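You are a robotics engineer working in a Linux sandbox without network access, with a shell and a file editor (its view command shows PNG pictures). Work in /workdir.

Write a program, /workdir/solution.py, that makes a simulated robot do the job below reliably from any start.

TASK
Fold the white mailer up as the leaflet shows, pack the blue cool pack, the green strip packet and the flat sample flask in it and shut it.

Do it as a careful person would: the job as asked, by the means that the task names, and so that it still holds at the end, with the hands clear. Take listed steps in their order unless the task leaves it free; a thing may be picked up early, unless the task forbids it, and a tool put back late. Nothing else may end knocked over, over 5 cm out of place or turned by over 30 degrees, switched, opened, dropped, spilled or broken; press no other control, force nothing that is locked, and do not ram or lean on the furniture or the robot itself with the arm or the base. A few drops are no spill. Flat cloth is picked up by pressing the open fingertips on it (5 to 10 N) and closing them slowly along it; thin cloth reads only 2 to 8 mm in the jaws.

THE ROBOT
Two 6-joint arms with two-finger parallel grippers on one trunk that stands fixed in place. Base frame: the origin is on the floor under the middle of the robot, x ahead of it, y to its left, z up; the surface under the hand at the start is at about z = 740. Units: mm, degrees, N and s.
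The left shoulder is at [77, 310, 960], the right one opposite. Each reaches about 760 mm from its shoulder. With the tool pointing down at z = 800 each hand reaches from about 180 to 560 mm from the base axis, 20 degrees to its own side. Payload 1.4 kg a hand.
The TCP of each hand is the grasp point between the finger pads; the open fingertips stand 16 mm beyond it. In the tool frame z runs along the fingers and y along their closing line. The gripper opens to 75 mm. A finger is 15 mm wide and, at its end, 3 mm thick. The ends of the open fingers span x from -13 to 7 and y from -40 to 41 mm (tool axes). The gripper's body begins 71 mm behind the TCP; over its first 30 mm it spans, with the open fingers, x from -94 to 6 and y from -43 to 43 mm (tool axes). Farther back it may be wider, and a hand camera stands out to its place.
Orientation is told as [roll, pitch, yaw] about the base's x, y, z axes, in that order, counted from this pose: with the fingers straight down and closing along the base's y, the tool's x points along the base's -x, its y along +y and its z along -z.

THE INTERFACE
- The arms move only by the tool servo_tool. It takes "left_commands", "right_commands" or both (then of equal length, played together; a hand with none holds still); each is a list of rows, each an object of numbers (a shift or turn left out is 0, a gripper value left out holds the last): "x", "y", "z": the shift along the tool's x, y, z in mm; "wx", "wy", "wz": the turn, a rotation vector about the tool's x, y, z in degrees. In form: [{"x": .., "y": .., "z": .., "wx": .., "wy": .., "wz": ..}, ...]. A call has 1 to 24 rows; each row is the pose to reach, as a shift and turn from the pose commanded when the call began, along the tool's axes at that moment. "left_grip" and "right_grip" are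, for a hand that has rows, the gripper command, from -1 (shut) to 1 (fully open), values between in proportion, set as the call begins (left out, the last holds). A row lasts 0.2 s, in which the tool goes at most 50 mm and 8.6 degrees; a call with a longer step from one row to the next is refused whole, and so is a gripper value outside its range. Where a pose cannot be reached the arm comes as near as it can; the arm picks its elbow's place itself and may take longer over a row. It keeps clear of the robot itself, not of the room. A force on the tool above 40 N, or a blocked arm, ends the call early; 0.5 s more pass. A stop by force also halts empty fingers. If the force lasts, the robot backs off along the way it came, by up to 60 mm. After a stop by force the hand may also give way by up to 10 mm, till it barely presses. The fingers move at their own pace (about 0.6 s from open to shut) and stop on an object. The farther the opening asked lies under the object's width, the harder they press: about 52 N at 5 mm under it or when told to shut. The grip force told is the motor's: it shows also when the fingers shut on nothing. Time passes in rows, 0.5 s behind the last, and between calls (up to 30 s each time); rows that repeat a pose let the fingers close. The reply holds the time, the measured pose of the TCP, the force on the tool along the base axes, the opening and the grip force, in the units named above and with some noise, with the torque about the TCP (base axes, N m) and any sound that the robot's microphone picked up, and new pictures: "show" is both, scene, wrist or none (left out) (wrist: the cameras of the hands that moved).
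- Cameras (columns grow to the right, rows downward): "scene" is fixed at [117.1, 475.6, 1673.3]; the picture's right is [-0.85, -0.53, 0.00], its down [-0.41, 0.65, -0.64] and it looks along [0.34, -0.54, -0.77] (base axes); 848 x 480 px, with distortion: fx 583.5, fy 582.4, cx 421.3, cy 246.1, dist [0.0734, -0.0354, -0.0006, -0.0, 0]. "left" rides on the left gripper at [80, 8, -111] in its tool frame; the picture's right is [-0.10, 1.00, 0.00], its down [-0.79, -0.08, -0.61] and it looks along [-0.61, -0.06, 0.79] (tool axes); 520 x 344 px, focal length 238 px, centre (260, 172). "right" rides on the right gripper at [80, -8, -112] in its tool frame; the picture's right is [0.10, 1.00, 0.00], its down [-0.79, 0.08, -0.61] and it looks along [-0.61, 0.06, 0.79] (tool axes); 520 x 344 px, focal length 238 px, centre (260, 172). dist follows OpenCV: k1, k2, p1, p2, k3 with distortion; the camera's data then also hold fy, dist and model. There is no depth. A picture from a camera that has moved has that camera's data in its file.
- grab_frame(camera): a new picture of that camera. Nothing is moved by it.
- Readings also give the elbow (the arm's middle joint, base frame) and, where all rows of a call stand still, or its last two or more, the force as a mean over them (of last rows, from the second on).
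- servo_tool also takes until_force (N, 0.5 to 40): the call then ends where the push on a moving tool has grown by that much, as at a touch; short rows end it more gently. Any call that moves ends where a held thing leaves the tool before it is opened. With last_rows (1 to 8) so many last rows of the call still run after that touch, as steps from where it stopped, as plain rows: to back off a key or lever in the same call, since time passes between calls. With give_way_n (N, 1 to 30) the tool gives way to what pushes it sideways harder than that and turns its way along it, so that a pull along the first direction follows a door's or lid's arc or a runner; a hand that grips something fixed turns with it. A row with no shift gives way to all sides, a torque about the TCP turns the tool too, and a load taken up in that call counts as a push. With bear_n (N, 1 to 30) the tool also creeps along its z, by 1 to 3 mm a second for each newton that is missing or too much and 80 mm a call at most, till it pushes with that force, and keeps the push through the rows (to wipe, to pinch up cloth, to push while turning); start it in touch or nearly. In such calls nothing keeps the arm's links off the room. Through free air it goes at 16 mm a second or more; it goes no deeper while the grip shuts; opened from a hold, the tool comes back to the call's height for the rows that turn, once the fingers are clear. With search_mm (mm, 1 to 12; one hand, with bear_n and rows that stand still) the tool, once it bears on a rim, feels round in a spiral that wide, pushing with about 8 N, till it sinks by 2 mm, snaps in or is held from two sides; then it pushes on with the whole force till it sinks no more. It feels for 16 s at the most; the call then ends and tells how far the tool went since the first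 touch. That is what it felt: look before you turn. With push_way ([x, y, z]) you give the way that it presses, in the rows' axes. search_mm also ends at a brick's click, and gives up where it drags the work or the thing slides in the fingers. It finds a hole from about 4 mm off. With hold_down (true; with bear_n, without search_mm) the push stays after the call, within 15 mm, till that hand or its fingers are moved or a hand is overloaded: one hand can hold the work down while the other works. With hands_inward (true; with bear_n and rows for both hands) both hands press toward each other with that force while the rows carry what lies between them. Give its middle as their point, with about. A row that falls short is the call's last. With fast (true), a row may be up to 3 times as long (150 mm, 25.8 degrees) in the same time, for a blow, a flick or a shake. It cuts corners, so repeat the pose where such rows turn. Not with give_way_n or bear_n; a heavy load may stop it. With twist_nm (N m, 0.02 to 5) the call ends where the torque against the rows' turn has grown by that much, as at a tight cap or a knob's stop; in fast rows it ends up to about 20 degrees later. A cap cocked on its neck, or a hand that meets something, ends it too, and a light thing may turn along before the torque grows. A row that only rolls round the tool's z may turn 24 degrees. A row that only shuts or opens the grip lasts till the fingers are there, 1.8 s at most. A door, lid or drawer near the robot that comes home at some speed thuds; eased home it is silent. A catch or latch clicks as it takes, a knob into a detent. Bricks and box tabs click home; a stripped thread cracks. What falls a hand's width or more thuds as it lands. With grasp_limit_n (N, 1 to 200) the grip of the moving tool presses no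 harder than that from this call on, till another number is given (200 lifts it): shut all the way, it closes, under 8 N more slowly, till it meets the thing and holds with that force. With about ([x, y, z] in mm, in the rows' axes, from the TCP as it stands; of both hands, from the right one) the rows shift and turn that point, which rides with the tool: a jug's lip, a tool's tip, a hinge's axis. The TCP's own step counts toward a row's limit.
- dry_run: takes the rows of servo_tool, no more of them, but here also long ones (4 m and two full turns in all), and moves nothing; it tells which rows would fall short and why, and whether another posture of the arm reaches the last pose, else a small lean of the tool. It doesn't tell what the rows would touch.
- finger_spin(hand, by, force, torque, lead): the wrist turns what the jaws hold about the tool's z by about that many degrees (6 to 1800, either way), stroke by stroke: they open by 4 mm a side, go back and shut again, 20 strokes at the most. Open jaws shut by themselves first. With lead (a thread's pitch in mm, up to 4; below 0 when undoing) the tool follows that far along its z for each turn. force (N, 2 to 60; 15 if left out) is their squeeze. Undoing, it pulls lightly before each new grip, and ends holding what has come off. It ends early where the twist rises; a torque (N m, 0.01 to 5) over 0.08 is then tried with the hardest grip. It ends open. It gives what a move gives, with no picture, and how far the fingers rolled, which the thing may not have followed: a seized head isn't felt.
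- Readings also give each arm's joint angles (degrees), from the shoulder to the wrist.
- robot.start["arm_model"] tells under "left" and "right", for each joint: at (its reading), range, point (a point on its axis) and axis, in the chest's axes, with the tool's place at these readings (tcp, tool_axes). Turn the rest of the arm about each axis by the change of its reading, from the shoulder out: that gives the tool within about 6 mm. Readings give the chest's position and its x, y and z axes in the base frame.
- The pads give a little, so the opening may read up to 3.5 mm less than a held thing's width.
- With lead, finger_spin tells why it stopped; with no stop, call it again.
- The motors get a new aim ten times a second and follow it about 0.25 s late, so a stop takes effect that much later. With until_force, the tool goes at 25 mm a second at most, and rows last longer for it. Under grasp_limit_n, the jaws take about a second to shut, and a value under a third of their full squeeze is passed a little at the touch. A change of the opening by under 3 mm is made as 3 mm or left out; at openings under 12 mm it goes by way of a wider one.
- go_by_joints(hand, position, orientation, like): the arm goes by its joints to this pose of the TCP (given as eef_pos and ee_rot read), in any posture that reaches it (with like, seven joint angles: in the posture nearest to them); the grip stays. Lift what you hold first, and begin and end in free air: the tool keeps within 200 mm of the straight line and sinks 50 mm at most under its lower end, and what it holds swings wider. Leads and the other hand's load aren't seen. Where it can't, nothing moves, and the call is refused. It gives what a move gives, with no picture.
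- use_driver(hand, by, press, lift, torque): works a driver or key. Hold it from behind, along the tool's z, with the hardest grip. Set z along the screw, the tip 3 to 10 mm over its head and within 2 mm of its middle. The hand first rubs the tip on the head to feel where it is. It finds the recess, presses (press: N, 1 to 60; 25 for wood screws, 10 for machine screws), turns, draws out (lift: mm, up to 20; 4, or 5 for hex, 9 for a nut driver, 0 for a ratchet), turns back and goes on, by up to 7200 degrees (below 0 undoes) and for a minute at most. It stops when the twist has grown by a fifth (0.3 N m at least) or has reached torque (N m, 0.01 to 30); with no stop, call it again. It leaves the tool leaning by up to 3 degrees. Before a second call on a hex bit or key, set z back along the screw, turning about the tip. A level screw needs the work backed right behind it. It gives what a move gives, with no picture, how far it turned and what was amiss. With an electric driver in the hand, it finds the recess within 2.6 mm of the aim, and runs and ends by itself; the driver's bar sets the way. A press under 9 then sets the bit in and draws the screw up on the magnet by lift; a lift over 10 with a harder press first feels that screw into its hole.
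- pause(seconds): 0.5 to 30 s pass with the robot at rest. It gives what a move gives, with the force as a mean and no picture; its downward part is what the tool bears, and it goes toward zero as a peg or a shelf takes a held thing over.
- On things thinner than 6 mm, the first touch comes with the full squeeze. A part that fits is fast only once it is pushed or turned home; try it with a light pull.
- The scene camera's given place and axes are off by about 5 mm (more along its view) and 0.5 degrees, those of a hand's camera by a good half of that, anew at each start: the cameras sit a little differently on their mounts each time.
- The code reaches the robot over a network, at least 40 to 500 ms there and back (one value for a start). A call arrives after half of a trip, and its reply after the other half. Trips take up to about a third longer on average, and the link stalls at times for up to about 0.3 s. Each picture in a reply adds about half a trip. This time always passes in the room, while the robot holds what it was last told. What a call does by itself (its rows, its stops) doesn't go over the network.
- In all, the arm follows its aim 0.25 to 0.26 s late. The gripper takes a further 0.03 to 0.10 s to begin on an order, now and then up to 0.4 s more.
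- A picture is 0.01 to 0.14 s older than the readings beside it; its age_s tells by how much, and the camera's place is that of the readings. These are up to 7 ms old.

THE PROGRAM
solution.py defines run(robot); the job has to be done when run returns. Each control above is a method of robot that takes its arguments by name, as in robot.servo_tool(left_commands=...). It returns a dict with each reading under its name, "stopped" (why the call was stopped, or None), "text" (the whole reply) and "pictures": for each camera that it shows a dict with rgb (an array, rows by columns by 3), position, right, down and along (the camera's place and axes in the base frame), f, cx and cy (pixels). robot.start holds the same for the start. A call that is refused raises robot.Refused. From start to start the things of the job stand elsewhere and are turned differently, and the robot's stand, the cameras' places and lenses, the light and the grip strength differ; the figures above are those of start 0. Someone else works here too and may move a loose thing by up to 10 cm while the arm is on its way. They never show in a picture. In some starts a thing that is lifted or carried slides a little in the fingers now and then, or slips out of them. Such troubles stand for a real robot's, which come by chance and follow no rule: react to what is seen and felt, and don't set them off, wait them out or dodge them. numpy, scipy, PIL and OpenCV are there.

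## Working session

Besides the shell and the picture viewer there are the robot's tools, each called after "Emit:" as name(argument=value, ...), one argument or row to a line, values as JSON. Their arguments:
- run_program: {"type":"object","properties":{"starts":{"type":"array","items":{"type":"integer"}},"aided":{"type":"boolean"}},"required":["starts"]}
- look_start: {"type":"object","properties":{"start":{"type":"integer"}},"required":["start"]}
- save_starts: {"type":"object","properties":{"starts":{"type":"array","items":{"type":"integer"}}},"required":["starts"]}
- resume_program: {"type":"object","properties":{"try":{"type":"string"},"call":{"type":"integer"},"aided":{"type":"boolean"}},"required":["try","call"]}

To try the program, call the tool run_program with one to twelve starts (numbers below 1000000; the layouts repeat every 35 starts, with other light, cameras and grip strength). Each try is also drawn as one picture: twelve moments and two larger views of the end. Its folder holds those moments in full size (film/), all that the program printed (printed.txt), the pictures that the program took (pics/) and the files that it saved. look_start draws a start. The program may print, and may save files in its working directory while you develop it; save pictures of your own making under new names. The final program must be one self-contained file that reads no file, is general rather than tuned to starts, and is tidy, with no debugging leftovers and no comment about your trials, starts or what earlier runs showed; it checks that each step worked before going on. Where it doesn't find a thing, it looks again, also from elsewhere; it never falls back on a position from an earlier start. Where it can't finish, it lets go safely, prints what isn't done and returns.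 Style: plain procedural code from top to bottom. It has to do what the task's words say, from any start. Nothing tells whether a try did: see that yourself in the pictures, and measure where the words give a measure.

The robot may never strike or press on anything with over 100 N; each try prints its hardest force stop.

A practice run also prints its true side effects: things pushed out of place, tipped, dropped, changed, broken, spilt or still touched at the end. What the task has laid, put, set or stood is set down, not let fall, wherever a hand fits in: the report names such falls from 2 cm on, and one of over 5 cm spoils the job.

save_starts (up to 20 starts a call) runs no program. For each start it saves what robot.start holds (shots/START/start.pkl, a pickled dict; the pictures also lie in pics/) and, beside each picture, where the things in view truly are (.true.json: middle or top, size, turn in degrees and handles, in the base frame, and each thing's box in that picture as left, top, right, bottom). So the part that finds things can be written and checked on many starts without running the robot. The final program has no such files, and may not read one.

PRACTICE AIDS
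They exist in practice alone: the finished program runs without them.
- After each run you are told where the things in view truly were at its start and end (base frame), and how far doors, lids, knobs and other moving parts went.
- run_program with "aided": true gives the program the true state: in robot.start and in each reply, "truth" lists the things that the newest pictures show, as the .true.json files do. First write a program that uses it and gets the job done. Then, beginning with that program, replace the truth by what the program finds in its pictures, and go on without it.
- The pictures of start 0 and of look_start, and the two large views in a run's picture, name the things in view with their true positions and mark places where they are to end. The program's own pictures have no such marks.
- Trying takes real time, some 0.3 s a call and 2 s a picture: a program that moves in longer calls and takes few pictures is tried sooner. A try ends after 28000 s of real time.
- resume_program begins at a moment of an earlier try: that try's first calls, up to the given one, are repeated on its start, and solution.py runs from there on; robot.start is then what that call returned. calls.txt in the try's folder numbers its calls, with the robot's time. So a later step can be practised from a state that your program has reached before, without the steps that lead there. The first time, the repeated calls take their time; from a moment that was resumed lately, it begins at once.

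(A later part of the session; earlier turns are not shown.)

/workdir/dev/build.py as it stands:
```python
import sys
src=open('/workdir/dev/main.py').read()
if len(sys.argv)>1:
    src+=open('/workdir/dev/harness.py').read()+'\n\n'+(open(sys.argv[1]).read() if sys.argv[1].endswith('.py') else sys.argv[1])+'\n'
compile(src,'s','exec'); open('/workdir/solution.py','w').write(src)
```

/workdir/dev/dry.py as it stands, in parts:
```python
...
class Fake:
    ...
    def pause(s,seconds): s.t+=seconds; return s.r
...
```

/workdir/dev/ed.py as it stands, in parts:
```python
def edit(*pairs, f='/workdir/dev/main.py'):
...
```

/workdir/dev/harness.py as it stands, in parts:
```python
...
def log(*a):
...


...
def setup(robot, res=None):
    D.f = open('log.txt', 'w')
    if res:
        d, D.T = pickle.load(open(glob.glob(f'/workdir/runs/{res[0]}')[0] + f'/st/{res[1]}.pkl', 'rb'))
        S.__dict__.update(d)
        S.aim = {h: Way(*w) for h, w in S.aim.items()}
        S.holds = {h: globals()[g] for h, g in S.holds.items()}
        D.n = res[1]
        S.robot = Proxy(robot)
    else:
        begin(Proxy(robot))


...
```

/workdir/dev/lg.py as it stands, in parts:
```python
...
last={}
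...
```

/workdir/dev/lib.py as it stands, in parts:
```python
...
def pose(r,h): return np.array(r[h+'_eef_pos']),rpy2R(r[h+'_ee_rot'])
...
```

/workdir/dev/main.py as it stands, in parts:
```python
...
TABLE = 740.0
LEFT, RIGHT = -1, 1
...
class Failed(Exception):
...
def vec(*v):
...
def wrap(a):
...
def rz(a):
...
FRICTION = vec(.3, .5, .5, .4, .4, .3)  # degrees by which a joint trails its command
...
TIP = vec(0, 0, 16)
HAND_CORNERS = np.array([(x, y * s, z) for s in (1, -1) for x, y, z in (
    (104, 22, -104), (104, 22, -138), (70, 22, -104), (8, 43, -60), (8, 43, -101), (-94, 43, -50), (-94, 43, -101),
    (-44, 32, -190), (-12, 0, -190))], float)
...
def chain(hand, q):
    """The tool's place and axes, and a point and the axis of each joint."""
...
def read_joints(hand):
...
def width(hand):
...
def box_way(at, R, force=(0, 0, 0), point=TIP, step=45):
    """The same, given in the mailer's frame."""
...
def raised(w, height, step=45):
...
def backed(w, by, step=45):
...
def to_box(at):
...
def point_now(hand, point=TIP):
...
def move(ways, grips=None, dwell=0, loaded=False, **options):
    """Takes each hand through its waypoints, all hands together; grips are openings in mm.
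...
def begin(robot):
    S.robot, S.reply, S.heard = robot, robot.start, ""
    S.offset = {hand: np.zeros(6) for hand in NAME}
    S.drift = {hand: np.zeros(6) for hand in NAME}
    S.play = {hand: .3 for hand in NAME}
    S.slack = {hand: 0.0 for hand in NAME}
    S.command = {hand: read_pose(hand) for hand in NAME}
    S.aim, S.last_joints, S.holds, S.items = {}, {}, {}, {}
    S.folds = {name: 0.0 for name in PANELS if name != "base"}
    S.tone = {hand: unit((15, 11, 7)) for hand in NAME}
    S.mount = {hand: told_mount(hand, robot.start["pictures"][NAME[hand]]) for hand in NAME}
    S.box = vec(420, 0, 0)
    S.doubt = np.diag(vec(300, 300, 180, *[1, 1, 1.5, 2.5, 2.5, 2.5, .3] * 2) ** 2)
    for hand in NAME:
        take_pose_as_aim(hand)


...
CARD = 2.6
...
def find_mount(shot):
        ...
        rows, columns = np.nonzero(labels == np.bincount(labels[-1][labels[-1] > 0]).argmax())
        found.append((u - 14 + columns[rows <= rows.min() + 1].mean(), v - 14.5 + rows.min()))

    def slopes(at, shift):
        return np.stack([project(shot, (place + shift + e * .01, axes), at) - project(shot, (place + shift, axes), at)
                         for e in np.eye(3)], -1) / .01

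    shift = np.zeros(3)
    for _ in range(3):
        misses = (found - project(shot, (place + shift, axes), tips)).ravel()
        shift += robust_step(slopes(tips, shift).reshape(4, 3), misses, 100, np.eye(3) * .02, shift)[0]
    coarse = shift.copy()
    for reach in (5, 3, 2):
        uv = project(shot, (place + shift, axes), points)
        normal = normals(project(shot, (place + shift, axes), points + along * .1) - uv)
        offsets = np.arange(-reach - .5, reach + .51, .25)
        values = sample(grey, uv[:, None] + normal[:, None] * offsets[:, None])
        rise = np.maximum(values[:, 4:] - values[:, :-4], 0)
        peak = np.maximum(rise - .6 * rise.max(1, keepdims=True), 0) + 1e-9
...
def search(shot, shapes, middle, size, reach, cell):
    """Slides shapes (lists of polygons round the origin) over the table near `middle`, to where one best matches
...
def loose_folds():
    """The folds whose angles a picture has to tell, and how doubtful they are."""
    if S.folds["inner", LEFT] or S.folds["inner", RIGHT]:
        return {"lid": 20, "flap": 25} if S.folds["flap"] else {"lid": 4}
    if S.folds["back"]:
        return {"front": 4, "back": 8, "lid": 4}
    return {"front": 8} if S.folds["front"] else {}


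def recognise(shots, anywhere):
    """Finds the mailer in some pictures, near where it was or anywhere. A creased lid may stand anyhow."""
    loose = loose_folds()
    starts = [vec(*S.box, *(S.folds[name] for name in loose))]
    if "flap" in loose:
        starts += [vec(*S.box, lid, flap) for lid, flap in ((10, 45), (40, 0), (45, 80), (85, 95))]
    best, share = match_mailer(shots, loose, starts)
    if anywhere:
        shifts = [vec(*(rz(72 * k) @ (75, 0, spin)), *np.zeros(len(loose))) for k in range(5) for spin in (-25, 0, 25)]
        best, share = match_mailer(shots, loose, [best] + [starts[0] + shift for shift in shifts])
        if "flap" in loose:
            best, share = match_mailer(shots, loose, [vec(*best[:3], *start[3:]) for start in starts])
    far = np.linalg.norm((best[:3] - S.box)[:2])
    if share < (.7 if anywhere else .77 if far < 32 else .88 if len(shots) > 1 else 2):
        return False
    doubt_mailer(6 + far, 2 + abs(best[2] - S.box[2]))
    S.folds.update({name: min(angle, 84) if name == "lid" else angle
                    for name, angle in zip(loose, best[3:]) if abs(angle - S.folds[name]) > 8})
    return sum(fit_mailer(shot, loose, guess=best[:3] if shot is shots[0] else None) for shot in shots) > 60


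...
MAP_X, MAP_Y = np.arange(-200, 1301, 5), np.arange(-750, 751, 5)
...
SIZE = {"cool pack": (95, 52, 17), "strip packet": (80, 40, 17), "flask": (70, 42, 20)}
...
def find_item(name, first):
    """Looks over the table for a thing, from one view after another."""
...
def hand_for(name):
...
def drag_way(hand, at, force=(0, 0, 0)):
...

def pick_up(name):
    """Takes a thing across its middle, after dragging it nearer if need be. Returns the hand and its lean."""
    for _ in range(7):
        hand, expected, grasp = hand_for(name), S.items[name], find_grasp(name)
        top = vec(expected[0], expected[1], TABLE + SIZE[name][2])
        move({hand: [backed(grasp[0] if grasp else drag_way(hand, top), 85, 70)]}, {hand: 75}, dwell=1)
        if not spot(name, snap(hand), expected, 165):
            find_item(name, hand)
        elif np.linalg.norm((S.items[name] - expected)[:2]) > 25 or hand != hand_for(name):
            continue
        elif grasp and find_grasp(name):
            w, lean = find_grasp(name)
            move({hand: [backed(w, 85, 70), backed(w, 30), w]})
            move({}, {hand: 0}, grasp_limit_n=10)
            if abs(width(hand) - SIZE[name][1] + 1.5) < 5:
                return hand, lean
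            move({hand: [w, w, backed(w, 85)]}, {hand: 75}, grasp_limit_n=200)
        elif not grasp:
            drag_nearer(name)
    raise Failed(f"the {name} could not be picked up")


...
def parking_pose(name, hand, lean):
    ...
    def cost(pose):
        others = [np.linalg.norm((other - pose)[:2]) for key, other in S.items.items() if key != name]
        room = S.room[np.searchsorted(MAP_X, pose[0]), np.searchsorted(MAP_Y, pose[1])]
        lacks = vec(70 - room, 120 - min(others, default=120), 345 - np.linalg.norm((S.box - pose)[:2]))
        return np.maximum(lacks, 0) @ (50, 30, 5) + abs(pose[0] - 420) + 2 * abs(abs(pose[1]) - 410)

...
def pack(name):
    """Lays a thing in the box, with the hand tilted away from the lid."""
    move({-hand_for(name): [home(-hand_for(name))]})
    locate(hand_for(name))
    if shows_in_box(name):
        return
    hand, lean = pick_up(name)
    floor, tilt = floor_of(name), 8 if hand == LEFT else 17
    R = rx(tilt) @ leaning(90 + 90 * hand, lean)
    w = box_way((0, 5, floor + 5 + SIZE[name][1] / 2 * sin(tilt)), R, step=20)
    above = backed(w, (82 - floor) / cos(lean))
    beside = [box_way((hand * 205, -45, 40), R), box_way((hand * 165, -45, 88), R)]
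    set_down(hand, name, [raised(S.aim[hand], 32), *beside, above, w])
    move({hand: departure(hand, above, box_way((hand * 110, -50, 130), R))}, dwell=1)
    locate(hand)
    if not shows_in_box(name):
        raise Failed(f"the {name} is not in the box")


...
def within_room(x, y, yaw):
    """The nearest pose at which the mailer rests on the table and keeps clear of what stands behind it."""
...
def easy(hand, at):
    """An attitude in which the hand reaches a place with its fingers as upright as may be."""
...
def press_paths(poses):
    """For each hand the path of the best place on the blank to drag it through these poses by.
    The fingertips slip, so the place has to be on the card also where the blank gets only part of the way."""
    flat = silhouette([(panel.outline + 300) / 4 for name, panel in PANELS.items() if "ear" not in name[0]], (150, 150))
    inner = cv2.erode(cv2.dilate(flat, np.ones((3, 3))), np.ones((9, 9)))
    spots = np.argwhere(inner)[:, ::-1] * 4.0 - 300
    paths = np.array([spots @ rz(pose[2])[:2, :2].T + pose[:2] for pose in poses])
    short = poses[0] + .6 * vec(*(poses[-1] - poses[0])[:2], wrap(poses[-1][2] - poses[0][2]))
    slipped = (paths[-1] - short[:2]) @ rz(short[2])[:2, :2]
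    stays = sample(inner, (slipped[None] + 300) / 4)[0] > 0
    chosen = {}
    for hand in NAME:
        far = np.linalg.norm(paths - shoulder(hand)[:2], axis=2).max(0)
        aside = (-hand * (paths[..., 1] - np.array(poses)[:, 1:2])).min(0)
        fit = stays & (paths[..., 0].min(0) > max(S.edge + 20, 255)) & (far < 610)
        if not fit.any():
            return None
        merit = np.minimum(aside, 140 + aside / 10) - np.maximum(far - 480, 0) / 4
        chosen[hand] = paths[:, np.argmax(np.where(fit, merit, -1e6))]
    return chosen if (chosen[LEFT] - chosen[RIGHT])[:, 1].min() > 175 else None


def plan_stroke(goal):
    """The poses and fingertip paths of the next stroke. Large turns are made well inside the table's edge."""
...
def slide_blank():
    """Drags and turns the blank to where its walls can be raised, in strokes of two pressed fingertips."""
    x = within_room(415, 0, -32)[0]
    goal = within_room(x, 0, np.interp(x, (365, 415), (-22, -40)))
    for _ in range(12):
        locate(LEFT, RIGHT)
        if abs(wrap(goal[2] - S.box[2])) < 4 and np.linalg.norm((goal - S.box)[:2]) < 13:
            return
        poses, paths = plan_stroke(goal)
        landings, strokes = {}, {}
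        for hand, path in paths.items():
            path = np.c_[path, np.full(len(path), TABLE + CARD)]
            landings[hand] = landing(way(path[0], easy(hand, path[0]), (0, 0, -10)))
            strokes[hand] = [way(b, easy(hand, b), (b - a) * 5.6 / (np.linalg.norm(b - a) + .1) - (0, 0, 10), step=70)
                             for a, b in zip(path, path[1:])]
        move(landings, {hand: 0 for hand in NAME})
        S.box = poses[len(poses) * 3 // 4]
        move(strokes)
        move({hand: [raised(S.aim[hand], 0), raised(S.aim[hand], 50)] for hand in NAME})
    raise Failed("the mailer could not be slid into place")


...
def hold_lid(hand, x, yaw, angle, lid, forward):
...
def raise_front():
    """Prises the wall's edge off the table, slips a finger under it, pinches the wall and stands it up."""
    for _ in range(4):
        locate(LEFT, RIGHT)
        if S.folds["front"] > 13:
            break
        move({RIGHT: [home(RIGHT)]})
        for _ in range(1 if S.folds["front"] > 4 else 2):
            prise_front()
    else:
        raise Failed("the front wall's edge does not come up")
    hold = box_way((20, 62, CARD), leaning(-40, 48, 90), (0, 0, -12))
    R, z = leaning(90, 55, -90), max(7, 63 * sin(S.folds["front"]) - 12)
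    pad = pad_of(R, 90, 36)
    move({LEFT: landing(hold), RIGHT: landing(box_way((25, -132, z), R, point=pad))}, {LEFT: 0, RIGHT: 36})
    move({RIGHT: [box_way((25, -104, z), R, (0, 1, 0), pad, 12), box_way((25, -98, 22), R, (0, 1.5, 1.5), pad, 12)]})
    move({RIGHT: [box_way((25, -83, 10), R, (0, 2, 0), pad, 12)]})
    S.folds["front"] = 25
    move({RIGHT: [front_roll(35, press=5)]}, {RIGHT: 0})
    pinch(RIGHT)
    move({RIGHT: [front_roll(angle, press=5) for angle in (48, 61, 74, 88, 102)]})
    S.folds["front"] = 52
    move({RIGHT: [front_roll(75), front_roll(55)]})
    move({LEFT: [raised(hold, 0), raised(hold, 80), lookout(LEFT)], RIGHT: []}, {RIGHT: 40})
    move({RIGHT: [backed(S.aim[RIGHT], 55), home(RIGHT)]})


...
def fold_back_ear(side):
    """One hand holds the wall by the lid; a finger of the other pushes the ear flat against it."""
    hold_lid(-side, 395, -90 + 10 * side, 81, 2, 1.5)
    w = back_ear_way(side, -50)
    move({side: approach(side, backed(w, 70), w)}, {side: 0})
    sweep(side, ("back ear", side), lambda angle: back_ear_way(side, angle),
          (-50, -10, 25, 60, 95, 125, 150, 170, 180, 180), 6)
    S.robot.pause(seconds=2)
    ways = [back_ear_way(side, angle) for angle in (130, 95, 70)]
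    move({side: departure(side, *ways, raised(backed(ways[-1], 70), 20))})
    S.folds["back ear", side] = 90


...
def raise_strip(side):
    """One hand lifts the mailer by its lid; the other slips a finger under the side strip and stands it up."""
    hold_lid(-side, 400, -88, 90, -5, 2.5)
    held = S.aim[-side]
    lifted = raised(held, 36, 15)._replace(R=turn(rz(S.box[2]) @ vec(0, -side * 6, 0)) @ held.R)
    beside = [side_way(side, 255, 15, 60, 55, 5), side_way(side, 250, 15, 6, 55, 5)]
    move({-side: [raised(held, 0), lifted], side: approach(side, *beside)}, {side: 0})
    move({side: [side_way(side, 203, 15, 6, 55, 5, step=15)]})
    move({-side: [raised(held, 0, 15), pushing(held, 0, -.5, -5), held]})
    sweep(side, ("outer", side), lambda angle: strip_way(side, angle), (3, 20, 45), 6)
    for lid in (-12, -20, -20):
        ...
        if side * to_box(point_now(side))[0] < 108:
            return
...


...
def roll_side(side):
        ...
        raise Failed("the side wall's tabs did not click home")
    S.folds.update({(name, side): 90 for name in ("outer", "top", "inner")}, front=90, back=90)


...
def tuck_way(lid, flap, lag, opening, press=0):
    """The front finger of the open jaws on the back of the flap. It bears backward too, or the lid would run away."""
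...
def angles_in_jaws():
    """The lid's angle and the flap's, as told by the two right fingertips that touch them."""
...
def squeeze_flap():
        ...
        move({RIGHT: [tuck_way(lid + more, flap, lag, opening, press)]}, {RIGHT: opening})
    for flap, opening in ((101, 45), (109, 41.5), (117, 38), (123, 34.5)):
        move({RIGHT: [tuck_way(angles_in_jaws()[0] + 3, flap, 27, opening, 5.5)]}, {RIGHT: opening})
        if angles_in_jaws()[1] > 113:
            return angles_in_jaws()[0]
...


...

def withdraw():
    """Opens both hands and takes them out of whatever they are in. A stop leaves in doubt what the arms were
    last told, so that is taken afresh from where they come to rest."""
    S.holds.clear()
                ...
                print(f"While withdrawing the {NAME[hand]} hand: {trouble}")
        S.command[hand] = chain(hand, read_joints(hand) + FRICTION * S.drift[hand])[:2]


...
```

```bash
cd /workdir/dev && python lg.py 067_start39 352 385 | cut -c1-170; python lg.py 067_start61 62 78 | cut -c1-230
```

```text
[352 460s] R aim[112 -80 231] tip[111 -78 233] f[0 0 0] w75 | 385 0 -66 
[353 460s] FIT R 0.97 197 dbox [0 0 0] err [-5 -4 0] dtcp [0 0 0] lid=2/-1.4
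[354 462s] R aim[382 -142 88] tip[382 -139 88] f[0 0 0] w75 | 385 0 -66 
[355 462s] SPOT flask True 0.91 [421.9 -411.9 2. ] true ([428.0, -405.0, 750.0], 2.0)
[356 464s] R aim[390 -127 4] tip[388 -127 4] f[0 0 0] w75 | 385 0 -66 
[357 468s] R aim[390 -127 4] tip[389 -125 3] f[0 0 0] w42 g12 | 385 0 -66 
[358 472s] R aim[0 5 48] tip[61 -19 92] f[-13 16 -28] w19 | 385 0 -66 flask@[442 -174 761 -60 90] STOP stopped in row 14 (right hand): the held thing left the tool; the c
[358 472s] FAILED <run_path>.Failed: stopped in row 14 (right hand): the held thing left the tool; the commanded pose is now the measured one box 385 0 -66 F=89 B=90 lfe=
[360 473s] L aim[-332 48 191] tip[-333 47 190] f[0 0 0] w58 | 385 0 -66 
[361 474s] L aim[-331 49 281] tip[-332 48 280] f[0 0 0] w58 | 385 0 -66 
[362 476s] L aim[-150 33 236] tip[-152 32 235] f[0 0 0] w58 | 385 0 -66 
[363 477s] R aim[61 -19 92] tip[60 -19 92] f[0 0 0] w35 | 385 0 -66 
[364 479s] R aim[77 -45 176] tip[79 -47 176] f[0 0 0] w35 | 385 0 -66 
[365 480s] R aim[113 -80 231] tip[115 -82 227] f[0 0 1] w35 | 385 0 -66 
[366 482s] L aim[-332 50 190] tip[-331 51 191] f[0 0 0] w58 | 385 0 -66 
[367 483s] R aim[113 -80 231] tip[112 -78 234] f[0 0 -1] w75 | 385 0 -66 
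[368 483s] FIT R 0.95 198 dbox [2 -1 0] err [-3 -5 0] dtcp [0 0 0] lid=2/-1.4
[369 485s] R aim[383 -142 88] tip[380 -138 92] f[1 0 -2] w75 | 385 0 -66 
[370 485s] SPOT flask False 0.00 [421.9 -411.9 2. ] true ([442.0, -174.0, 761.0], -60.0)
[371 486s] R aim[240 -163 230] tip[235 -163 232] f[1 0 -1] w75 | 385 0 -66 
[372 486s] SPOT flask True 0.72 [430.7 -167.7 -54. ] true ([442.0, -174.0, 761.0], -60.0)
[373 488s] R aim[154 -24 88] tip[150 -19 92] f[1 0 -1] w75 | 385 0 -66 
[374 488s] SPOT flask False 0.49 [430.7 -167.7 -54. ] true ([442.0, -174.0, 761.0], -60.0)
[375 490s] R aim[240 -163 230] tip[238 -163 233] f[0 0 -1] w75 | 385 0 -66 
[376 490s] SPOT flask True 0.71 [429.4 -167.5 -54. ] true ([442.0, -174.0, 761.0], -60.0)
[377 492s] R aim[154 -25 88] tip[150 -19 95] f[1 0 -2] w75 | 385 0 -66 
[378 492s] SPOT flask False 0.49 [429.4 -167.5 -54. ] true ([442.0, -174.0, 761.0], -60.0)
[379 494s] R aim[240 -163 230] tip[239 -162 231] f[0 0 0] w75 | 385 0 -66 
[380 494s] SPOT flask True 0.71 [429.4 -167.7 -54. ] true ([442.0, -174.0, 761.0], -60.0)
[381 496s] R aim[154 -25 88] tip[148 -21 91] f[1 0 -1] w75 | 385 0 -66 
[382 496s] SPOT flask False 0.00 [429.4 -167.7 -54. ] true ([442.0, -174.0, 761.0], -60.0)
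[383 497s] R aim[240 -163 230] tip[239 -163 231] f[0 0 0] w75 | 385 0 -66 
[384 497s] SPOT flask True 0.71 [429.5 -167.6 -54. ] true ([442.0, -174.0, 761.0], -60.0)
[385 499s] R aim[154 -25 88] tip[150 -20 91] f[1 0 -1] w75 | 385 0 -66 
[63 87s] FIT L 0.98 114 dbox [0 2 0] err [1 2 0] dtcp [0 0 0]
[63 87s] FIT R 0.98 97 dbox [-2 -1 0] err [-1 0 0] dtcp [-1 1 0]
[64 91s] L aim[24 -104 3] tip[24 -102 2] f[0 0 -10] w0 R aim[-8 104 3] tip[-4 106 5] f[-1 0 -11] w0 | 311 -5 144 
[65 93s] L aim[22 -96 3] tip[17 -116 2] f[0 8 -10] w0 R aim[-56 100 3] tip[50 100 4] f[-27 2 -28] w0 | 349 0 158 left hand out of reach, approached as far as the arm can: row 6 (row 6: the arm would meet the other arm; short by 9.
[65 93s] FAILED <run_path>.Failed: row 6 is out of reach box 349 0 158
[67 95s] L aim[17 -116 2] tip[8 -122 4] f[1 1 0] w35 | 350 -1 159 left hand out of reach, approached as far as the arm can: row 1 (row 1: the arm would meet the other arm; short by 6.0 mm and 0.0 degrees) 
[68 96s] L aim[19 -115 92] tip[7 -122 4] f[9 -1 35] w35 | 350 -1 159 left hand out of reach, approached as far as the arm can: row 1 (row 1: the arm would meet the other arm; short by 51.0 mm and 1.0 degrees) 
[69 98s] L aim[21 -143 233] tip[27 -145 222] f[0 0 3] w35 | 359 -3 159 
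[70 99s] R aim[47 101 4] tip[36 103 6] f[1 -1 0] w35 | 357 -1 159 
[71 100s] R aim[45 103 94] tip[43 107 94] f[0 -1 0] w35 | 357 -1 159 
[72 102s] R aim[31 131 228] tip[33 133 227] f[0 0 0] w35 | 357 -1 159 
[73 103s] L aim[21 -143 233] tip[19 -142 234] f[0 0 0] w75 R aim[31 131 228] tip[32 131 232] f[0 0 -1] w75 | 357 -1 159 
[75 103s] FIT L 0.97 171 dbox [-29 0 -24] err [-2 0 0] dtcp [0 0 0]
[75 103s] FIT R 0.97 150 dbox [0 0 0] err [-3 0 0] dtcp [1 0 0]
[76 107s] L aim[-20 -100 3] tip[-20 -98 2] f[0 0 -10] w0 R aim[24 212 3] tip[26 213 3] f[0 0 -10] w0 | 357 -1 159 
[77 110s] L aim[-10 -98 3] tip[-4 -92 2] f[4 1 -10] w0 R aim[-37 216 3] tip[-27 214 3] f[-7 0 -11] w0 | 369 -5 -176 
[78 112s] L aim[-10 -98 53] tip[-10 -94 50] f[0 -1 1] w0 R aim[-37 216 53] tip[-38 215 51] f[0 0 0] w0 | 369 -5 -176 
```

```bash
cd /workdir/dev && cat ed.py && for d in ../runs/06[57]_*; do for k in 10 13; do n=$(grep "STEP $k " $d/log.txt | sed 's/^\[\([0-9]*\).*/\1/'); [ -n "$n" ] && grep "^\[$((n-3)) " $d/log.txt | sed 's/.*tip\[ *\([^]]*\)\].*/\1/; s/  */ /g' | tr '\n' '|'; done; done; echo; python sr.py 067_start59 257 325 B,Lid,lO,lT,lI | cut -c1-130 | sed -n '8,70p'
```

```text
def edit(*pairs, f='/workdir/dev/main.py'):
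    s=open(f).read()
    for a,b in zip(pairs[::2],pairs[1::2]):
        assert s.count(a)==1,(s.count(a),a)
        s=s.replace(a,b)
    open(f,'w').write(s)
def func(name,text,f='/workdir/dev/main.py'):
    """replaces a top-level function"""
    import re
    s=open(f).read(); i=s.index('\ndef '+name+'(')+1; m=re.search(r'\n\n\n',s[i:]); j=i+m.start() if m else len(s)
    open(f,'w').write(s[:i]+text.strip('\n')+s[j:])
63 48 15|-63 48 14|61 47 15|-62 48 13|62 49 16|-63 51 14|64 47 12|-61 48 14|61 49 16|-63 51 14|62 46 13|-63 48 14|62 48 16|-61 47 13|63 50 15|-64 49 14|64 60 18|-63 49 14|63 48 14|-62 48 13|62 47 15|-63 48 14|62 47 14|-63 49 14|61 48 15|-62 50 14|64 49 14|-61 49 14|61 45 12|-61 49 14|62 46 13|-62 49 14|62 49 16|-64 49 13|63 49 13|-62 49 13|61 47 14|-61 46 12|62 49 15|-62 50 14|
264 R [50 48 147]>[48 45 147] f[0 0 0] w60 | 391 5 -88 91 0 90 78 101
265 R [50 48 147]>[48 45 143] f[1 0 1] w2 | 387 4 -88 91 0 90 78 101
266 R [50 54 147]>[49 49 144] f[0 0 1] w2 | 392 5 -88 90 0 90 78 101
267 R [50 54 147]>[49 50 143] f[0 0 -2] w2 | 392 4 -87 89 0 90 78 101
268 L [-142 -24 233]>[-142 -22 233] f[0 0 0] w75 | 392 4 -87 89 0 90 78 101
270 L [-193 -93 300]>[-196 -93 299] f[0 0 0] w75 | 392 4 -87 89 0 90 78 101
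272 L [-142 -24 233]>[-143 -25 233] f[0 0 0] w75 | 391 4 -87 89 0 90 78 101
[273 403s] MATCH 1 [394.7 1.2 -85.5 86.8 87.8 2.1] 0.68
[273 403s] MATCH 16 [394.8 0.9 -85.5 87.1 87.8 2. ] 0.68
274 L [-142 -24 233]>[-143 -25 233] f[0 0 0] w75 | 391 4 -87 89 0 90 78 101
[274 411s] FAILED <run_path>.Failed: the mailer was not seen box 391 4 -87 F=85 B=89 lfe=90 lbe=90 lO=90 lT=78 lI=101 rfe=90 rbe=9
276 L [-142 -24 233]>[-143 -25 233] f[0 0 0] w75 | 391 4 -87 89 0 90 78 101
277 L [-142 -24 233]>[-143 -25 233] f[0 0 0] w75 | 391 4 -87 89 0 90 78 101
278 L [-142 -24 233]>[-143 -25 233] f[0 0 0] w75 | 391 4 -87 89 0 90 78 101
279 R [50 54 147]>[50 51 145] f[0 0 0] w35 | 391 4 -87 89 0 90 78 101
280 R [114 54 211]>[116 53 207] f[0 0 1] w35 | 391 4 -87 89 0 90 78 101
281 R [141 -34 232]>[140 -33 229] f[0 0 1] w35 | 391 4 -87 89 0 90 78 101
282 R [141 -34 232]>[140 -35 232] f[0 0 0] w75 | 391 4 -87 89 0 90 78 101
[283 421s] FIT R 0.93 114 dbox [-6 -1 0] err [3 -5 -1] dtcp [0 0 0] front=86/85.4 back=90/89.2 lid=-1/-0.1
284 R [50 55 147]>[50 54 150] f[0 0 -1] w60 | 391 4 -87 89 0 90 78 101
285 R [50 55 147]>[49 53 147] f[0 0 0] w2 | 390 4 -88 89 0 90 78 101
286 R [50 54 147]>[49 50 147] f[0 1 0] w2 | 393 5 -88 89 0 90 78 101
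287 R [50 54 147]>[50 51 147] f[0 0 -3] w2 | 393 5 -88 89 0 90 78 101
289 L [-193 -93 300]>[-193 -90 300] f[0 -1 0] w75 | 393 6 -88 89 0 90 78 101
291 L [-142 -24 233]>[-141 -23 233] f[0 0 0] w75 | 393 5 -88 89 0 90 78 101
[292 431s] MATCH 16 [398.5 1.5 -87.7 85.9 88.5 3. ] 0.71
[292 431s] FIT L 0.71 164 dbox [-2 10 -1] err [5 5 -1] dtcp [0 0 0] front=86/85.4 back=90/89.1 lid=1/0.4
[292 431s] FIT L 0.71 129 dbox [-1 -1 0] err [3 4 -1] dtcp [0 0 0] front=86/85.4 back=90/89.1 lid=-0/0.4
293 L [-132 -22 233]>[-131 -20 233] f[0 0 0] w75 | 393 5 -88 89 0 90 78 101
294 R [59 61 147]>[59 58 145] f[0 -2 -10] w2 | 393 5 -88 89 -4 90 78 101
295 L [-250 15 6]>[-249 18 7] f[0 -1 0] w0 R [59 61 183]>[61 59 178] f[0 0 1] w2 | 387 17 -88 tilt5 88 -3 90 78 101
296 L [-203 15 6]>[-200 18 4] f[-1 -1 1] w0 | 387 17 -88 tilt5 88 -3 90 78 101
297 R [59 61 147]>[60 56 144] f[0 -2 -10] w2 | 388 3 -88 87 -2 90 78 101
298 L [-193 11 34]>[-191 13 35] f[-2 -1 2] w0 | 388 3 -88 87 -2 90 78 101
299 L [-172 6 71]>[-167 5 75] f[-2 -1 2] w0 | 388 3 -88 87 -2 90 78 101
300 L [-136 1 94]>[-130 1 99] f[-3 -1 2] w0 | 388 3 -88 87 -2 90 78 101
301 L [-97 -4 100]>[-90 -3 106] f[-3 -1 2] w0 | 388 3 -88 87 -2 90 78 101
302 L [-118 -4 80]>[-119 -3 81] f[-3 -1 1] w66 | 388 4 -88 87 -2 90 78 101
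303 L [-99 -4 81]>[-95 -3 84] f[-2 -1 2] w66 | 388 4 -88 87 -2 90 78 101
304 L [-87 -4 72]>[-83 -2 79] f[-2 -1 1] w66 | 388 4 -88 87 -2 90 78 101
305 R [59 42 147]>[60 37 145] f[0 -2 -8] w2 | 388 4 -88 91 3 90 78 101
306 L [-81 -4 63]>[-78 -3 65] f[-2 -1 2] w66 | 388 4 -88 91 3 90 78 101
307 L [-80 -4 49]>[-73 1 57] f[-2 -1 2] w66 | 388 4 -88 91 3 90 78 101
308 L [-84 -4 37]>[-79 2 47] f[0 -1 0] w66 | 388 4 -88 91 3 90 78 101
309 L [-84 0 34]>[-97 -10 21] f[0 0 -1] w45 | 389 4 -88 91 3 90 78 101
310 L [-90 0 26]>[-96 -8 17] f[-1 0 -1] w32 | 388 6 -88 91 3 90 79 100
311 L [-94 0 18]>[-91 3 18] f[0 -1 1] w26 | 388 6 -88 91 3 90 79 100
312 L [-96 0 17]>[-90 4 18] f[-1 -1 1] w12 g10 | 387 7 -88 91 3 90 80 101 click click
313 L [-96 0 17]>[-90 3 17] f[-1 -1 -4] w12 g9 | 387 7 -88 91 3 90 80 101
314 L [-98 0 7]>[-90 3 6] f[-1 -1 -10] w12 g6 | 387 7 -88 91 3 90 80 101
315 L [-96 0 16]>[-93 3 17] f[0 -1 1] w30 R [59 57 147]>[59 49 145] f[0 0 -8] w2 | 387 7 -88 tilt1 91 -3 90 80 100
316 L [-96 -65 105]>[-94 -62 105] f[-1 -1 1] w30 | 387 7 -88 tilt1 91 -3 90 80 100
317 L [-94 -8 66]>[-93 -9 66] f[0 0 -18] w29 | 387 7 -88 90 -3 90 83 96
318 L [-130 -50 130]>[-130 -47 129] f[0 0 1] w30 | 387 7 -88 90 -3 90 83 96
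319 L [-132 -25 233]>[-133 -22 233] f[0 -1 0] w30 | 387 7 -88 90 -3 90 83 96
[320 476s] STEP 14 roll the left side wall ok real 1479s box 387 7 -88 F=88 B=90 Lid=-3 lfe=90 lbe=90 lO=90 lT=83 lI=96 rfe=90 rbe
321 R [59 57 147]>[60 49 144] f[0 1 0] w55 | 387 7 -88 90 0 90 83 96
322 R [150 -33 232]>[150 -32 234] f[0 0 -1] w55 | 387 7 -88 90 0 90 83 96
323 L [-132 -25 233]>[-133 -21 233] f[0 -1 0] w75 | 387 7 -88 90 0 90 83 96
[324 482s] FIT L 0.95 169 dbox [-8 -6 0] err [1 -3 0] dtcp [0 0 0] lid=-1/-1.0
325 L [-50 55 147]>[-47 56 152] f[0 0 -1] w60 | 387 7 -88 90 0 90 83 96
```

```bash
cd /workdir/dev && python - <<'EOF'
from ed import *
edit('''    for flap, opening in ((101, 45), (109, 41.5), (117, 38), (123, 34.5)):
        move({RIGHT: [tuck_way(angles_in_jaws()[0] + 3, flap, 27, opening, 5.5)]}, {RIGHT: opening})
        if angles_in_jaws()[1] > 113:''','''    for flap, opening in ((103, 44.3), (110, 41), (117, 37.7), (123, 34.4)):
        move({RIGHT: [tuck_way(angles_in_jaws()[0] + 3, flap, 27, opening, 5.5)]}, {RIGHT: opening})
        if angles_in_jaws()[1] > 107:''',
'''    w = box_way((0, 5, floor + 5 +''','''    w = box_way((0, 5 + floor / 6, floor + 5 +''',
'''          (-50, -10, 25, 60, 95, 125, 150, 170, 180, 180), 6)
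    S.robot.pause(seconds=2)
''','''          (-50, -10, 15, 40, 65, 95, 125, 150, 170, 180, 180), 6)
    S.robot.pause(seconds=2)
    if to_box(point_now(side))[1] > 56:
        raise Failed("the finger slid off the ear")
''',
'''    for _ in range(3):
        try:
            step(*arguments)''','''    for _ in range(4):
        try:
            step(*arguments)''',
'''    S.aim, S.last_joints, S.holds, S.items = {}, {}, {}, {}''','''    S.aim, S.last_joints, S.holds, S.items, S.half_done = {}, {}, {}, {}, {}''',
'''        return {"lid": 20, "flap": 25} if S.folds["flap"] else {"lid": 4}
    if S.folds["back"]:
        return {"front": 4, "back": 8, "lid": 4}''','''        return {"lid": 20, "flap": 25} if S.folds["flap"] else {"lid": 4, **S.half_done}
    if S.folds["back"]:
        return {"front": 4, "back": 8, "lid": 4, **S.half_done}''',
'''    starts = [vec(*S.box, *(S.folds[name] for name in loose))]
''','''    starts = [vec(*S.box, *(S.folds[name] for name in loose))]
    if S.half_done:
        starts += [vec(*S.box, *(angle if name in S.half_done else S.folds[name] for name in loose)) for angle in (10, 90)]
''',
'''    hold_lid(-side, 400, -88, 90, -5, 2.5)
''','''    hold_lid(-side, 400, -88, 90, -5, 2.5)
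    S.half_done = {(name, side): 25 for name in ("outer", "top", "inner")}
''',
'''    S.folds.update({(name, side): 90 for name in ("outer", "top", "inner")}, front=90, back=90)
''','''    S.folds.update(dict.fromkeys(S.half_done, 90), front=90, back=90)
    S.half_done = {}
''')
EOF
cat > sl.py <<'EOF'
# slide planning over random layouts: strokes needed and least gap between the hands
import numpy as np, main as M
S=M.S; rng=np.random.default_rng(1); S.folds={n:0 for n in M.PANELS if n!='base'}; N=[]; G=[]; fails=0
def gap(paths):
    c={h:np.array([(M.HAND_CORNERS-M.TIP)@M.easy(h,np.r_[p,742]).T+np.r_[p,742] for p in paths[h]]) for h in paths}
    return (c[-1][...,1].min(1)-c[1][...,1].max(1)).min()
for k in range(250):
    S.edge=rng.uniform(130,365); S.back=np.where(np.abs(M.MAP_Y)<230,S.edge+rng.uniform(460,500),1000); S.box=M.vec(S.edge+rng.uniform(150,190),rng.uniform(-95,95),rng.uniform(-180,180))
    x=M.within_room(415,0,-32)[0]; goal=M.within_room(x,0,np.interp(x,(365,415),(-22,-40))); b0=S.box.copy()
    for n in range(14):
        if abs(M.wrap(goal[2]-S.box[2]))<4 and np.linalg.norm((goal-S.box)[:2])<13: break
        try: poses,paths=M.plan_stroke(goal)
        except M.Failed: fails+=1; print('fail',round(S.edge),b0.round(),S.box.round()); break
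        G.append(gap(paths)); d=poses[-1]-poses[0]; S.box=poses[0]+M.vec(.85*d[0],.85*d[1],.75*M.wrap(d[2]))
    N.append(n)
print(np.bincount(N),fails,np.percentile(G,(0,1,3,10,25,50)).round())
c=[(353,93),(380,105)],[(256,-94),(370,-104)]; print(gap({-1:np.array(c[0])[:1],1:np.array(c[1])[:1]}),gap({-1:np.array(c[0])[1:],1:np.array(c[1])[1:]}))
EOF
python sl.py
```

```text
[ 0 31 77 54 55 33] 0 [-22.  39.  55.  91. 114. 147.]
-17.280862370229528 10.867034425578723
```

```bash
cd /workdir/dev && python - <<'EOF'
from ed import *
edit('''        chosen[hand] = paths[:, np.argmax(np.where(fit, merit, -1e6))]
    return chosen if (chosen[LEFT] - chosen[RIGHT])[:, 1].min() > 175 else None
''','''        chosen[hand] = np.c_[paths[:, np.argmax(np.where(fit, merit, -1e6))], np.full(len(poses), TABLE + CARD)]
        inward[hand] = [(hand * (at + (HAND_CORNERS - TIP) @ easy(hand, at).T)[:, 1]).max() for at in chosen[hand]]
    return chosen if np.add(inward[LEFT], inward[RIGHT]).max() < -35 else None
''','''    chosen = {}
''','''    chosen, inward = {}, {}
''','''            path = np.c_[path, np.full(len(path), TABLE + CARD)]
''','')
EOF
sed -i 's/np.r_\[p,742\]/np.r_[p[:2],742]/g' sl.py; python sl.py; ls ../runs/067_start39/pics | sed -n '1,200p' | grep png | tail -42 | head -16 | tr '\n' ' '
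```

```text
[ 0 31 76 54 56 33] 0 [ 38.  47.  60.  92. 114. 147.]
-17.280862370229528 10.867034425578723
246_scene.png 250_right.png 255_left.png 270_scene.png 274_left.png 304_scene.png 308_left.png 313_right.png 342_scene.png 346_scene.png 348_left.png 350_left.png 354_scene.png 362_left.png 364_left.png 366_left.png 
```

```bash
cd /workdir/dev && ls ../runs/067_start39/pics | grep png | tail -27 | tr '\n' ' '; python - <<'EOF'
import glob,cv2,numpy as np
f=sorted(glob.glob('/workdir/runs/067_start39/pics/*_right.png'))
g=[x for x in f if int(x.split('/')[-1][:3])>385][:6]; print([x[-13:] for x in g])
im=[cv2.imread(x) for x in g]
cv2.imwrite('z.png',np.vstack([np.hstack(im[:3]),np.hstack(im[3:6])]))
EOF
```

```text
415_right.png 417_right.png 420_right.png 422_right.png 424_right.png 426_right.png 428_right.png 430_right.png 432_right.png 433_scene.png 441_right.png 443_right.png 445_right.png 447_right.png 449_right.png 451_right.png 453_right.png 455_right.png 457_right.png 460_right.png 462_right.png 464_right.png 466_right.png 468_right.png 470_right.png 471_scene.png 478_scene.png ['388_right.png', '390_right.png', '403_right.png', '405_right.png', '407_right.png', '409_right.png']
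```

View /workdir/dev/z.png

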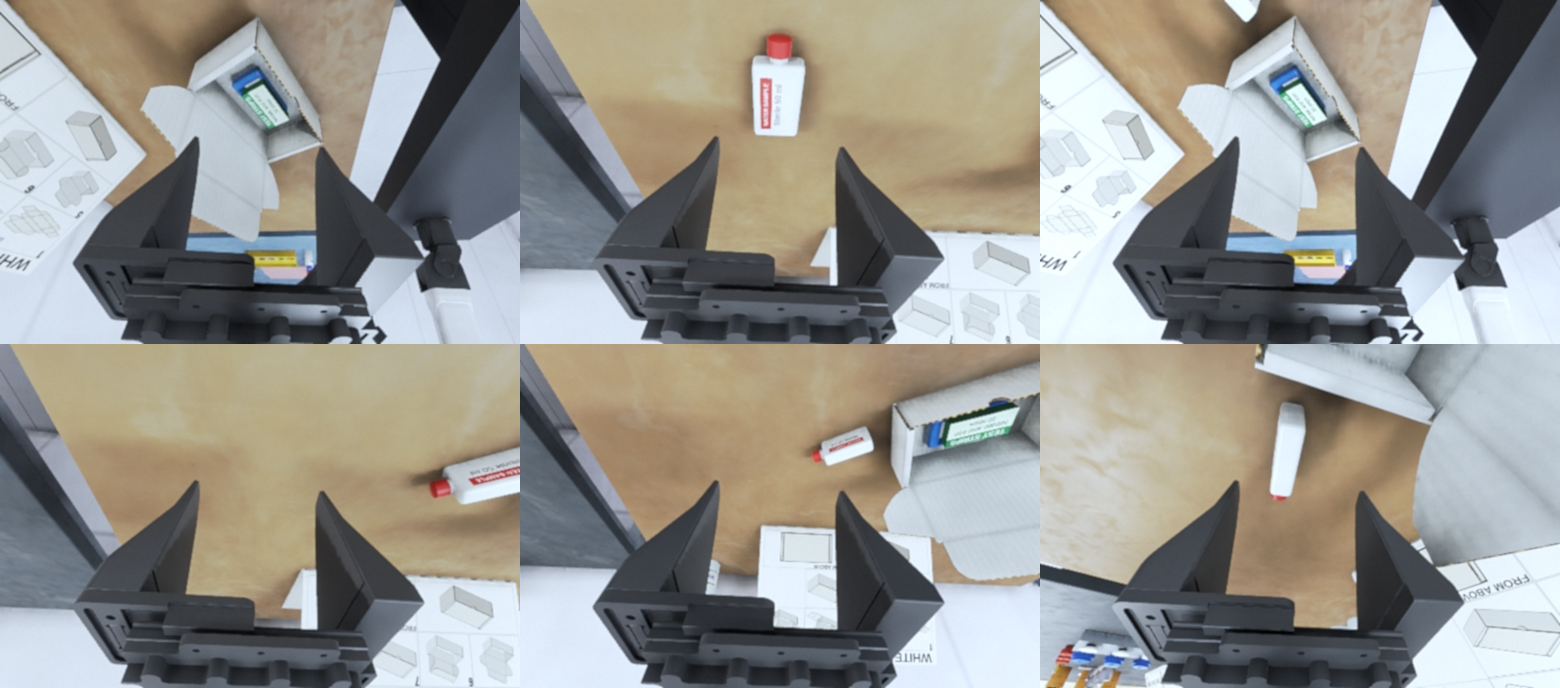

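```bash
cd /workdir/dev && python - <<'EOF'
from ed import *
edit('''def pick_up(name):
    """Takes a thing across its middle, after dragging it nearer if need be. Returns the hand and its lean."""
    for _ in range(7):''','''def room_at(at):
    """How far a place on the table is from its bounds."""
    return S.room[np.searchsorted(MAP_X[:-1], at[0]), np.searchsorted(MAP_Y[:-1], at[1])]


def lay_flat(name):
    """Brushes a fingertip across a thing, so high that it only meets one that has come to stand on its edge."""
    hand, (x, y, yaw) = hand_for(name), S.items[name]
    middle, across = vec(x, y, TABLE + 32), rz(yaw)[:, 1] * 45
    across = max(across, -across, key=lambda v: min(room_at(middle + v), np.linalg.norm(to_box(middle + v)) - 110))
    start, end = drag_way(hand, middle - across), drag_way(hand, middle + across * .6)
    move({hand: [raised(start, 90, 70), start, end._replace(step=15), raised(end, 90)]}, {hand: 0})
    S.items[name] = S.items[name] + across * .7


def pick_up(name):
    """Takes a thing across its middle, after dragging it nearer if need be. Returns the hand and its lean."""
    for _ in range(8):''',
'''            find_item(name, hand)
        elif np''','''            find_item(name, hand)
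            if np.linalg.norm((S.items[name] - expected)[:2]) < 25:
                lay_flat(name)
        elif np''',
'''            move({hand: [w, w, backed(w, 85)]}, {hand: 75}, grasp_limit_n=200)
''','''            on_edge = abs(width(hand) - SIZE[name][2]) < 5
            move({hand: [w, w, backed(w, 85)]}, {hand: 75}, grasp_limit_n=200)
            if on_edge:
                lay_flat(name)
''',
'''        room = S.room[np.searchsorted(MAP_X, pose[0]), np.searchsorted(MAP_Y, pose[1])]
        lacks = vec(70 - room,''','''        lacks = vec(70 - room_at(pose),''',
'''def withdraw():
    """Opens both hands and takes them out of whatever they are in. A stop leaves in doubt what the arms were
    last told, so that is taken afresh from where they come to rest."""''','''def withdraw():
    """Opens both hands and takes them out of whatever they are in."""''',
'''        S.command[hand] = chain(hand, read_joints(hand) + FRICTION * S.drift[hand])[:2]
''','')
EOF
grep -n "STEP 18" ../runs/067_start39/log.txt | cut -c1-40; sed -n '356,362p' ../runs/067_start39/calls.txt | cut -c1-150; ls ../runs/067_start39/st; wc -l ../runs/067_start39/calls.txt
```

```text
348:[350 456s] STEP 18 pack the strip pa
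356 464.2 s servo_tool
357 467.7 s servo_tool
358 471.6 s servo_tool
359 471.7 s grab_frame
360 472.9 s servo_tool
361 474.1 s servo_tool
362 476.2 s servo_tool
121.pkl
133.pkl
149.pkl
162.pkl
180.pkl
199.pkl
217.pkl
240.pkl
272.pkl
308.pkl
31.pkl
312.pkl
339.pkl
350.pkl
39.pkl
441.pkl
46.pkl
53.pkl
67.pkl
89.pkl
441 ../runs/067_start39/calls.txt
```

```bash
cd /workdir/dev && cat > tr.py <<'EOF'
# tracking error high above the table (base axes), per hand, between stops
import sys,glob,re,numpy as np
import main as M
for d in sorted(glob.glob(f'/workdir/runs/{sys.argv[1]}_*')):
    seg={'L':[[]],'R':[[]]}; kinds=[]
    for l in open(d+'/log.txt'):
        b=re.search(r'box (-?\d+) (-?\d+) (-?\d+)',l)
        if 'STOP' in l or 'FAILED' in l:
            if seg['L'][-1] or seg['R'][-1] or not kinds: kinds.append(''); [seg[h].append([]) for h in seg]
            kinds[-1]+='F' if 'FAILED' in l else 's'; continue
        for h,a,t in re.findall(r'([LR]) aim\[([^\]]*)\] tip\[([^\]]*)\]',l):
            a,t=np.array(a.split(),float),np.array(t.split(),float)
            if a[2]>185 and abs(a[0])>100 and b: seg[h][-1].append(M.rz(int(b.group(3)))@(t-a))
    if kinds:
        print(d[-2:],kinds)
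        for h in seg: print('   ',h,*[f'{np.median(s,0).round().astype(int)}x{len(s)}' if s else '-' for s in seg[h]])
EOF
python tr.py 067 | sed 's/  */ /g; s/\[ /[/g'
```

```text
35 ['sF', 's', 'F', 'F', 'F']
 L [-1 1 0]x12 [-1 -1 0]x11 [-2 -3 0]x2 [1 -1 -1]x3 [-3 2 1]x3 [0 2 -2]x2
 R [-1 2 1]x7 [-1 -2 -1]x12 [-3 0 -3]x2 [-3 -1 -3]x5 [-2 2 -4]x4 [1 0 3]x3
38 ['s', 's']
 L [0 1 0]x16 [-2 1 -1]x2 [-2 1 -2]x14
 R [0 0 -2]x13 [-2 0 -3]x1 [0 0 -1]x12
39 ['s', 's', 'sF', 'sF', 'F', 'F']
 L [-1 2 -1]x20 [2 0 -3]x2 [-2 0 -2]x1 [-1 -1 0]x4 [-1 1 -1]x4 [2 0 0]x4 [-2 -1 0]x3
 R [-1 0 -1]x15 [0 0 -1]x1 [0 0 0]x2 [0 0 0]x6 [-1 2 3]x9 [-1 -1 -1]x10 [-1 -2 -6]x3
41 ['ss', 's']
 L [-1 1 0]x21 [-1 1 -1]x2 [-1 0 -2]x14
 R [-2 0 -1]x15 [-3 -2 -3]x1 [0 0 -2]x12
49 ['sF', 'ss', 's', 'F', 'F', 'sF']
 L [6 -1 1]x4 [5 0 1]x12 [0 2 -2]x2 [-2 2 -1]x14 [-4 1 -2]x5 [1 1 2]x4 [-1 1 0]x3
 R [2 2 -3]x3 [-1 -2 -4]x13 [-4 1 2]x1 [-1 0 -1]x12 [-3 -2 -2]x5 [0 3 1]x3 [3 1 -4]x1
50 ['sF', 's', 's']
 L [0 -1 -2]x4 [0 0 1]x12 [-3 0 -1]x2 [-2 1 0]x14
 R [3 0 -1]x8 [-1 3 -1]x11 [5 4 -3]x1 [1 0 0]x12
55 ['s', 's']
 L [-1 1 -1]x21 [-2 1 -3]x2 [-1 1 -1]x14
 R [0 0 0]x16 [-4 0 -2]x1 [-1 1 -1]x12
57 ['s', 's']
 L [-1 0 -1]x22 [1 1 0]x2 [-2 0 -1]x14
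 R [0 0 -2]x12 [-3 0 -4]x1 [0 0 -1]x12
58 ['s', 'ss']
 L [0 1 -2]x19 [1 -1 0]x2 [-2 0 -3]x14
 R [-1 -1 -1]x15 [-1 3 -4]x1 [1 0 0]x12
59 ['ssF', 'F', 's']
 L [-1 0 -1]x20 [0 1 0]x5 [2 1 0]x8 [-2 1 -2]x14
 R [-1 0 -1]x15 [-2 -1 -2]x3 [0 0 -2]x4 [0 0 -1]x12
61 ['F', 's', 's', 'F', 'F', 'F']
 L [1 0 -2]x7 [2 -1 -3]x14 [1 -2 -2]x2 [-1 1 -2]x14 [-1 1 -2]x5 [-2 0 0]x5 [2 -1 1]x3
 R [-1 0 0]x5 [1 2 0]x13 [-1 3 -1]x1 [-1 0 -2]x12 [-2 0 -4]x5 [0 -1 2]x5 [2 2 -2]x3
65 ['s', 'sF']
 L [-1 1 -1]x21 [0 2 0]x6 [0 0 0]x14
 R [0 -1 -1]x15 [-1 1 -1]x5 [-2 -1 1]x11
```

```bash
cd /workdir/dev; sed -i 's/^        S.__dict__.update(d)$/        S.__dict__.update({"half_done": {}, **d})/' harness.py && python build.py "LAST=99" && python dry.py 27 230 720 | tail -5 && python build.py "RESUME=('067_start39',441); FIRST=19"
```

```text
27 sim time 585 calls 390 
```

Emit:
resume_program(
  try="067_start39",
  call=441,
  aided=true,
)

```text
start 39: the program ran to its end; ended at 713 s after 94 calls; force stops 0; side effects: none; picture: runs/068_start39/film.png
truly, at the start (base frame, mm): white mailer middle [394.0, 80.0, 741.0], turned -132.0 degrees; blue cool pack middle [296.0, 416.0, 748.0], turned -9.0 degrees; white mailer inside top [397.0, 78.0, 743.0], turned -132.0 degrees; green strip packet middle [520.0, 350.0, 748.0], turned -56.0 degrees; flat sample flask middle [484.0, -298.0, 750.0], turned 97.0 degrees; white mailer right inner wall middle [260.0, -67.0, 741.0], turned to 0.0 degrees (shut 90.0, open 0.0); white mailer right wall top middle [283.0, -42.0, 741.0], turned to 0.0 degrees (shut 90.0, open 0.0); white mailer left front ear middle [412.0, 225.0, 741.0], turned to -0.0 degrees (shut 90.0, open 0.0); white mailer front wall middle [331.0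, 138.0, 741.0], turned to 0.0 degrees (shut 90.0, open 0.0); white mailer right outer wall middle [307.0, -16.0, 741.0], turned to -0.0 degrees (shut 90.0, open 0.0); white mailer right back ear middle [377.0, -64.0, 741.0], turned to 0.0 degrees (shut 90.0, open 0.0); white mailer right front ear middle [252.0, 49.0, 741.0], turned to -0.0 degrees (shut 90.0, open 0.0); white mailer left outer wall middle [481.0, 177.0, 741.0], turned to -0.0 degrees (shut 90.0, open 0.0); white mailer left wall top middle [505.0, 203.0, 741.0], turned to 0.0 degrees (shut 90.0, open 0.0); white mailer right lid wing middle [446.0, -115.0, 741.0], turned to 0.0 degrees (shut 90.0, open 0.0); white mailer left inner wall middle [528.0, 228.0, 741.0], turned to 0.0 degrees (shut 90.0, open 0.0)
truly, at the end (base frame, mm): white mailer left wall top middle [386.0, 106.0, 805.0], turned to 81.6 degrees (shut 90.0, open 0.0); white mailer right wall top middle [400.0, -84.0, 805.0], turned to 85.0 degrees (shut 90.0, open 0.0); white mailer left lid wing middle [388.0, 96.0, 779.0], turned to 93.5 degrees (shut 90.0, open 0.0); white mailer right lid wing middle [400.0, -74.0, 779.0], turned to 95.4 degrees (shut 90.0, open 0.0); white mailer left outer wall middle [386.0, 109.0, 773.0], turned to 89.6 degrees (shut 90.0, open 0.0); white mailer right outer wall middle [400.0, -87.0, 773.0], turned to 89.6 degrees (shut 90.0, open 0.0); white mailer left inner wall middle [386.0, 102.0, 775.0], turned to 97.7 degrees (shut 90.0, open 0.0); white mailer right inner wall middle [400.0, -80.0, 774.0], turned to 94.3 degrees (shut 90.0, open 0.0); white mailer lid middle [393.0, 11.0, 802.0], turned to 91.3 degrees (shut 90.0, open 0.0); white mailer front wall middle [339.0, 7.0, 773.0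], turned to 89.2 degrees (shut 90.0, open 0.0); white mailer tuck flap middle [342.0, 7.0, 772.0], turned to 88.3 degrees (shut 90.0, open 0.0); white mailer back wall middle [446.0, 15.0, 773.0], turned to 91.2 degrees (shut 90.0, open 0.0); leaflet middle [779.0, -79.0, 873.0], turned -89.0 degrees
truly, parts that move: white mailer right inner wall turns from 90 (shut) to 0 (open) degrees: 0 at the start, 0 to 111.4 on the way, 94.3 at the end; white mailer right wall top turns from 90 (shut) to 0 (open) degrees: 0 at the start, -0.1 to 98.2 on the way, 85 at the end; white mailer left front ear turns from 90 (shut) to 0 (open) degrees: -0 at the start, -22.3 to 172 on the way, 89.5 at the end; white mailer front wall turns from 90 (shut) to 0 (open) degrees: 0 at the start, 0 to 146.1 on the way, 89.2 at the end; white mailer right outer wall turns from 90 (shut) to 0 (open) degrees: -0 at the start, -0 to 90.4 on the way, 89.6 at the end; white mailer right back ear turns from 90 (shut) to 0 (open) degrees: 0 at the start, -1.1 to 172 on the way, 89.5 at the end; white mailer right front ear turns from 90 (shut) to 0 (open) degrees: -0 at the start, -22.3 to 172 on the way, 89.5 at the end; white mailer left outer wall turns from 90 (shut) to 0 (open) degrees: -0 at the start, -0 to 91.1 on the way, 89.6 at the end
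```

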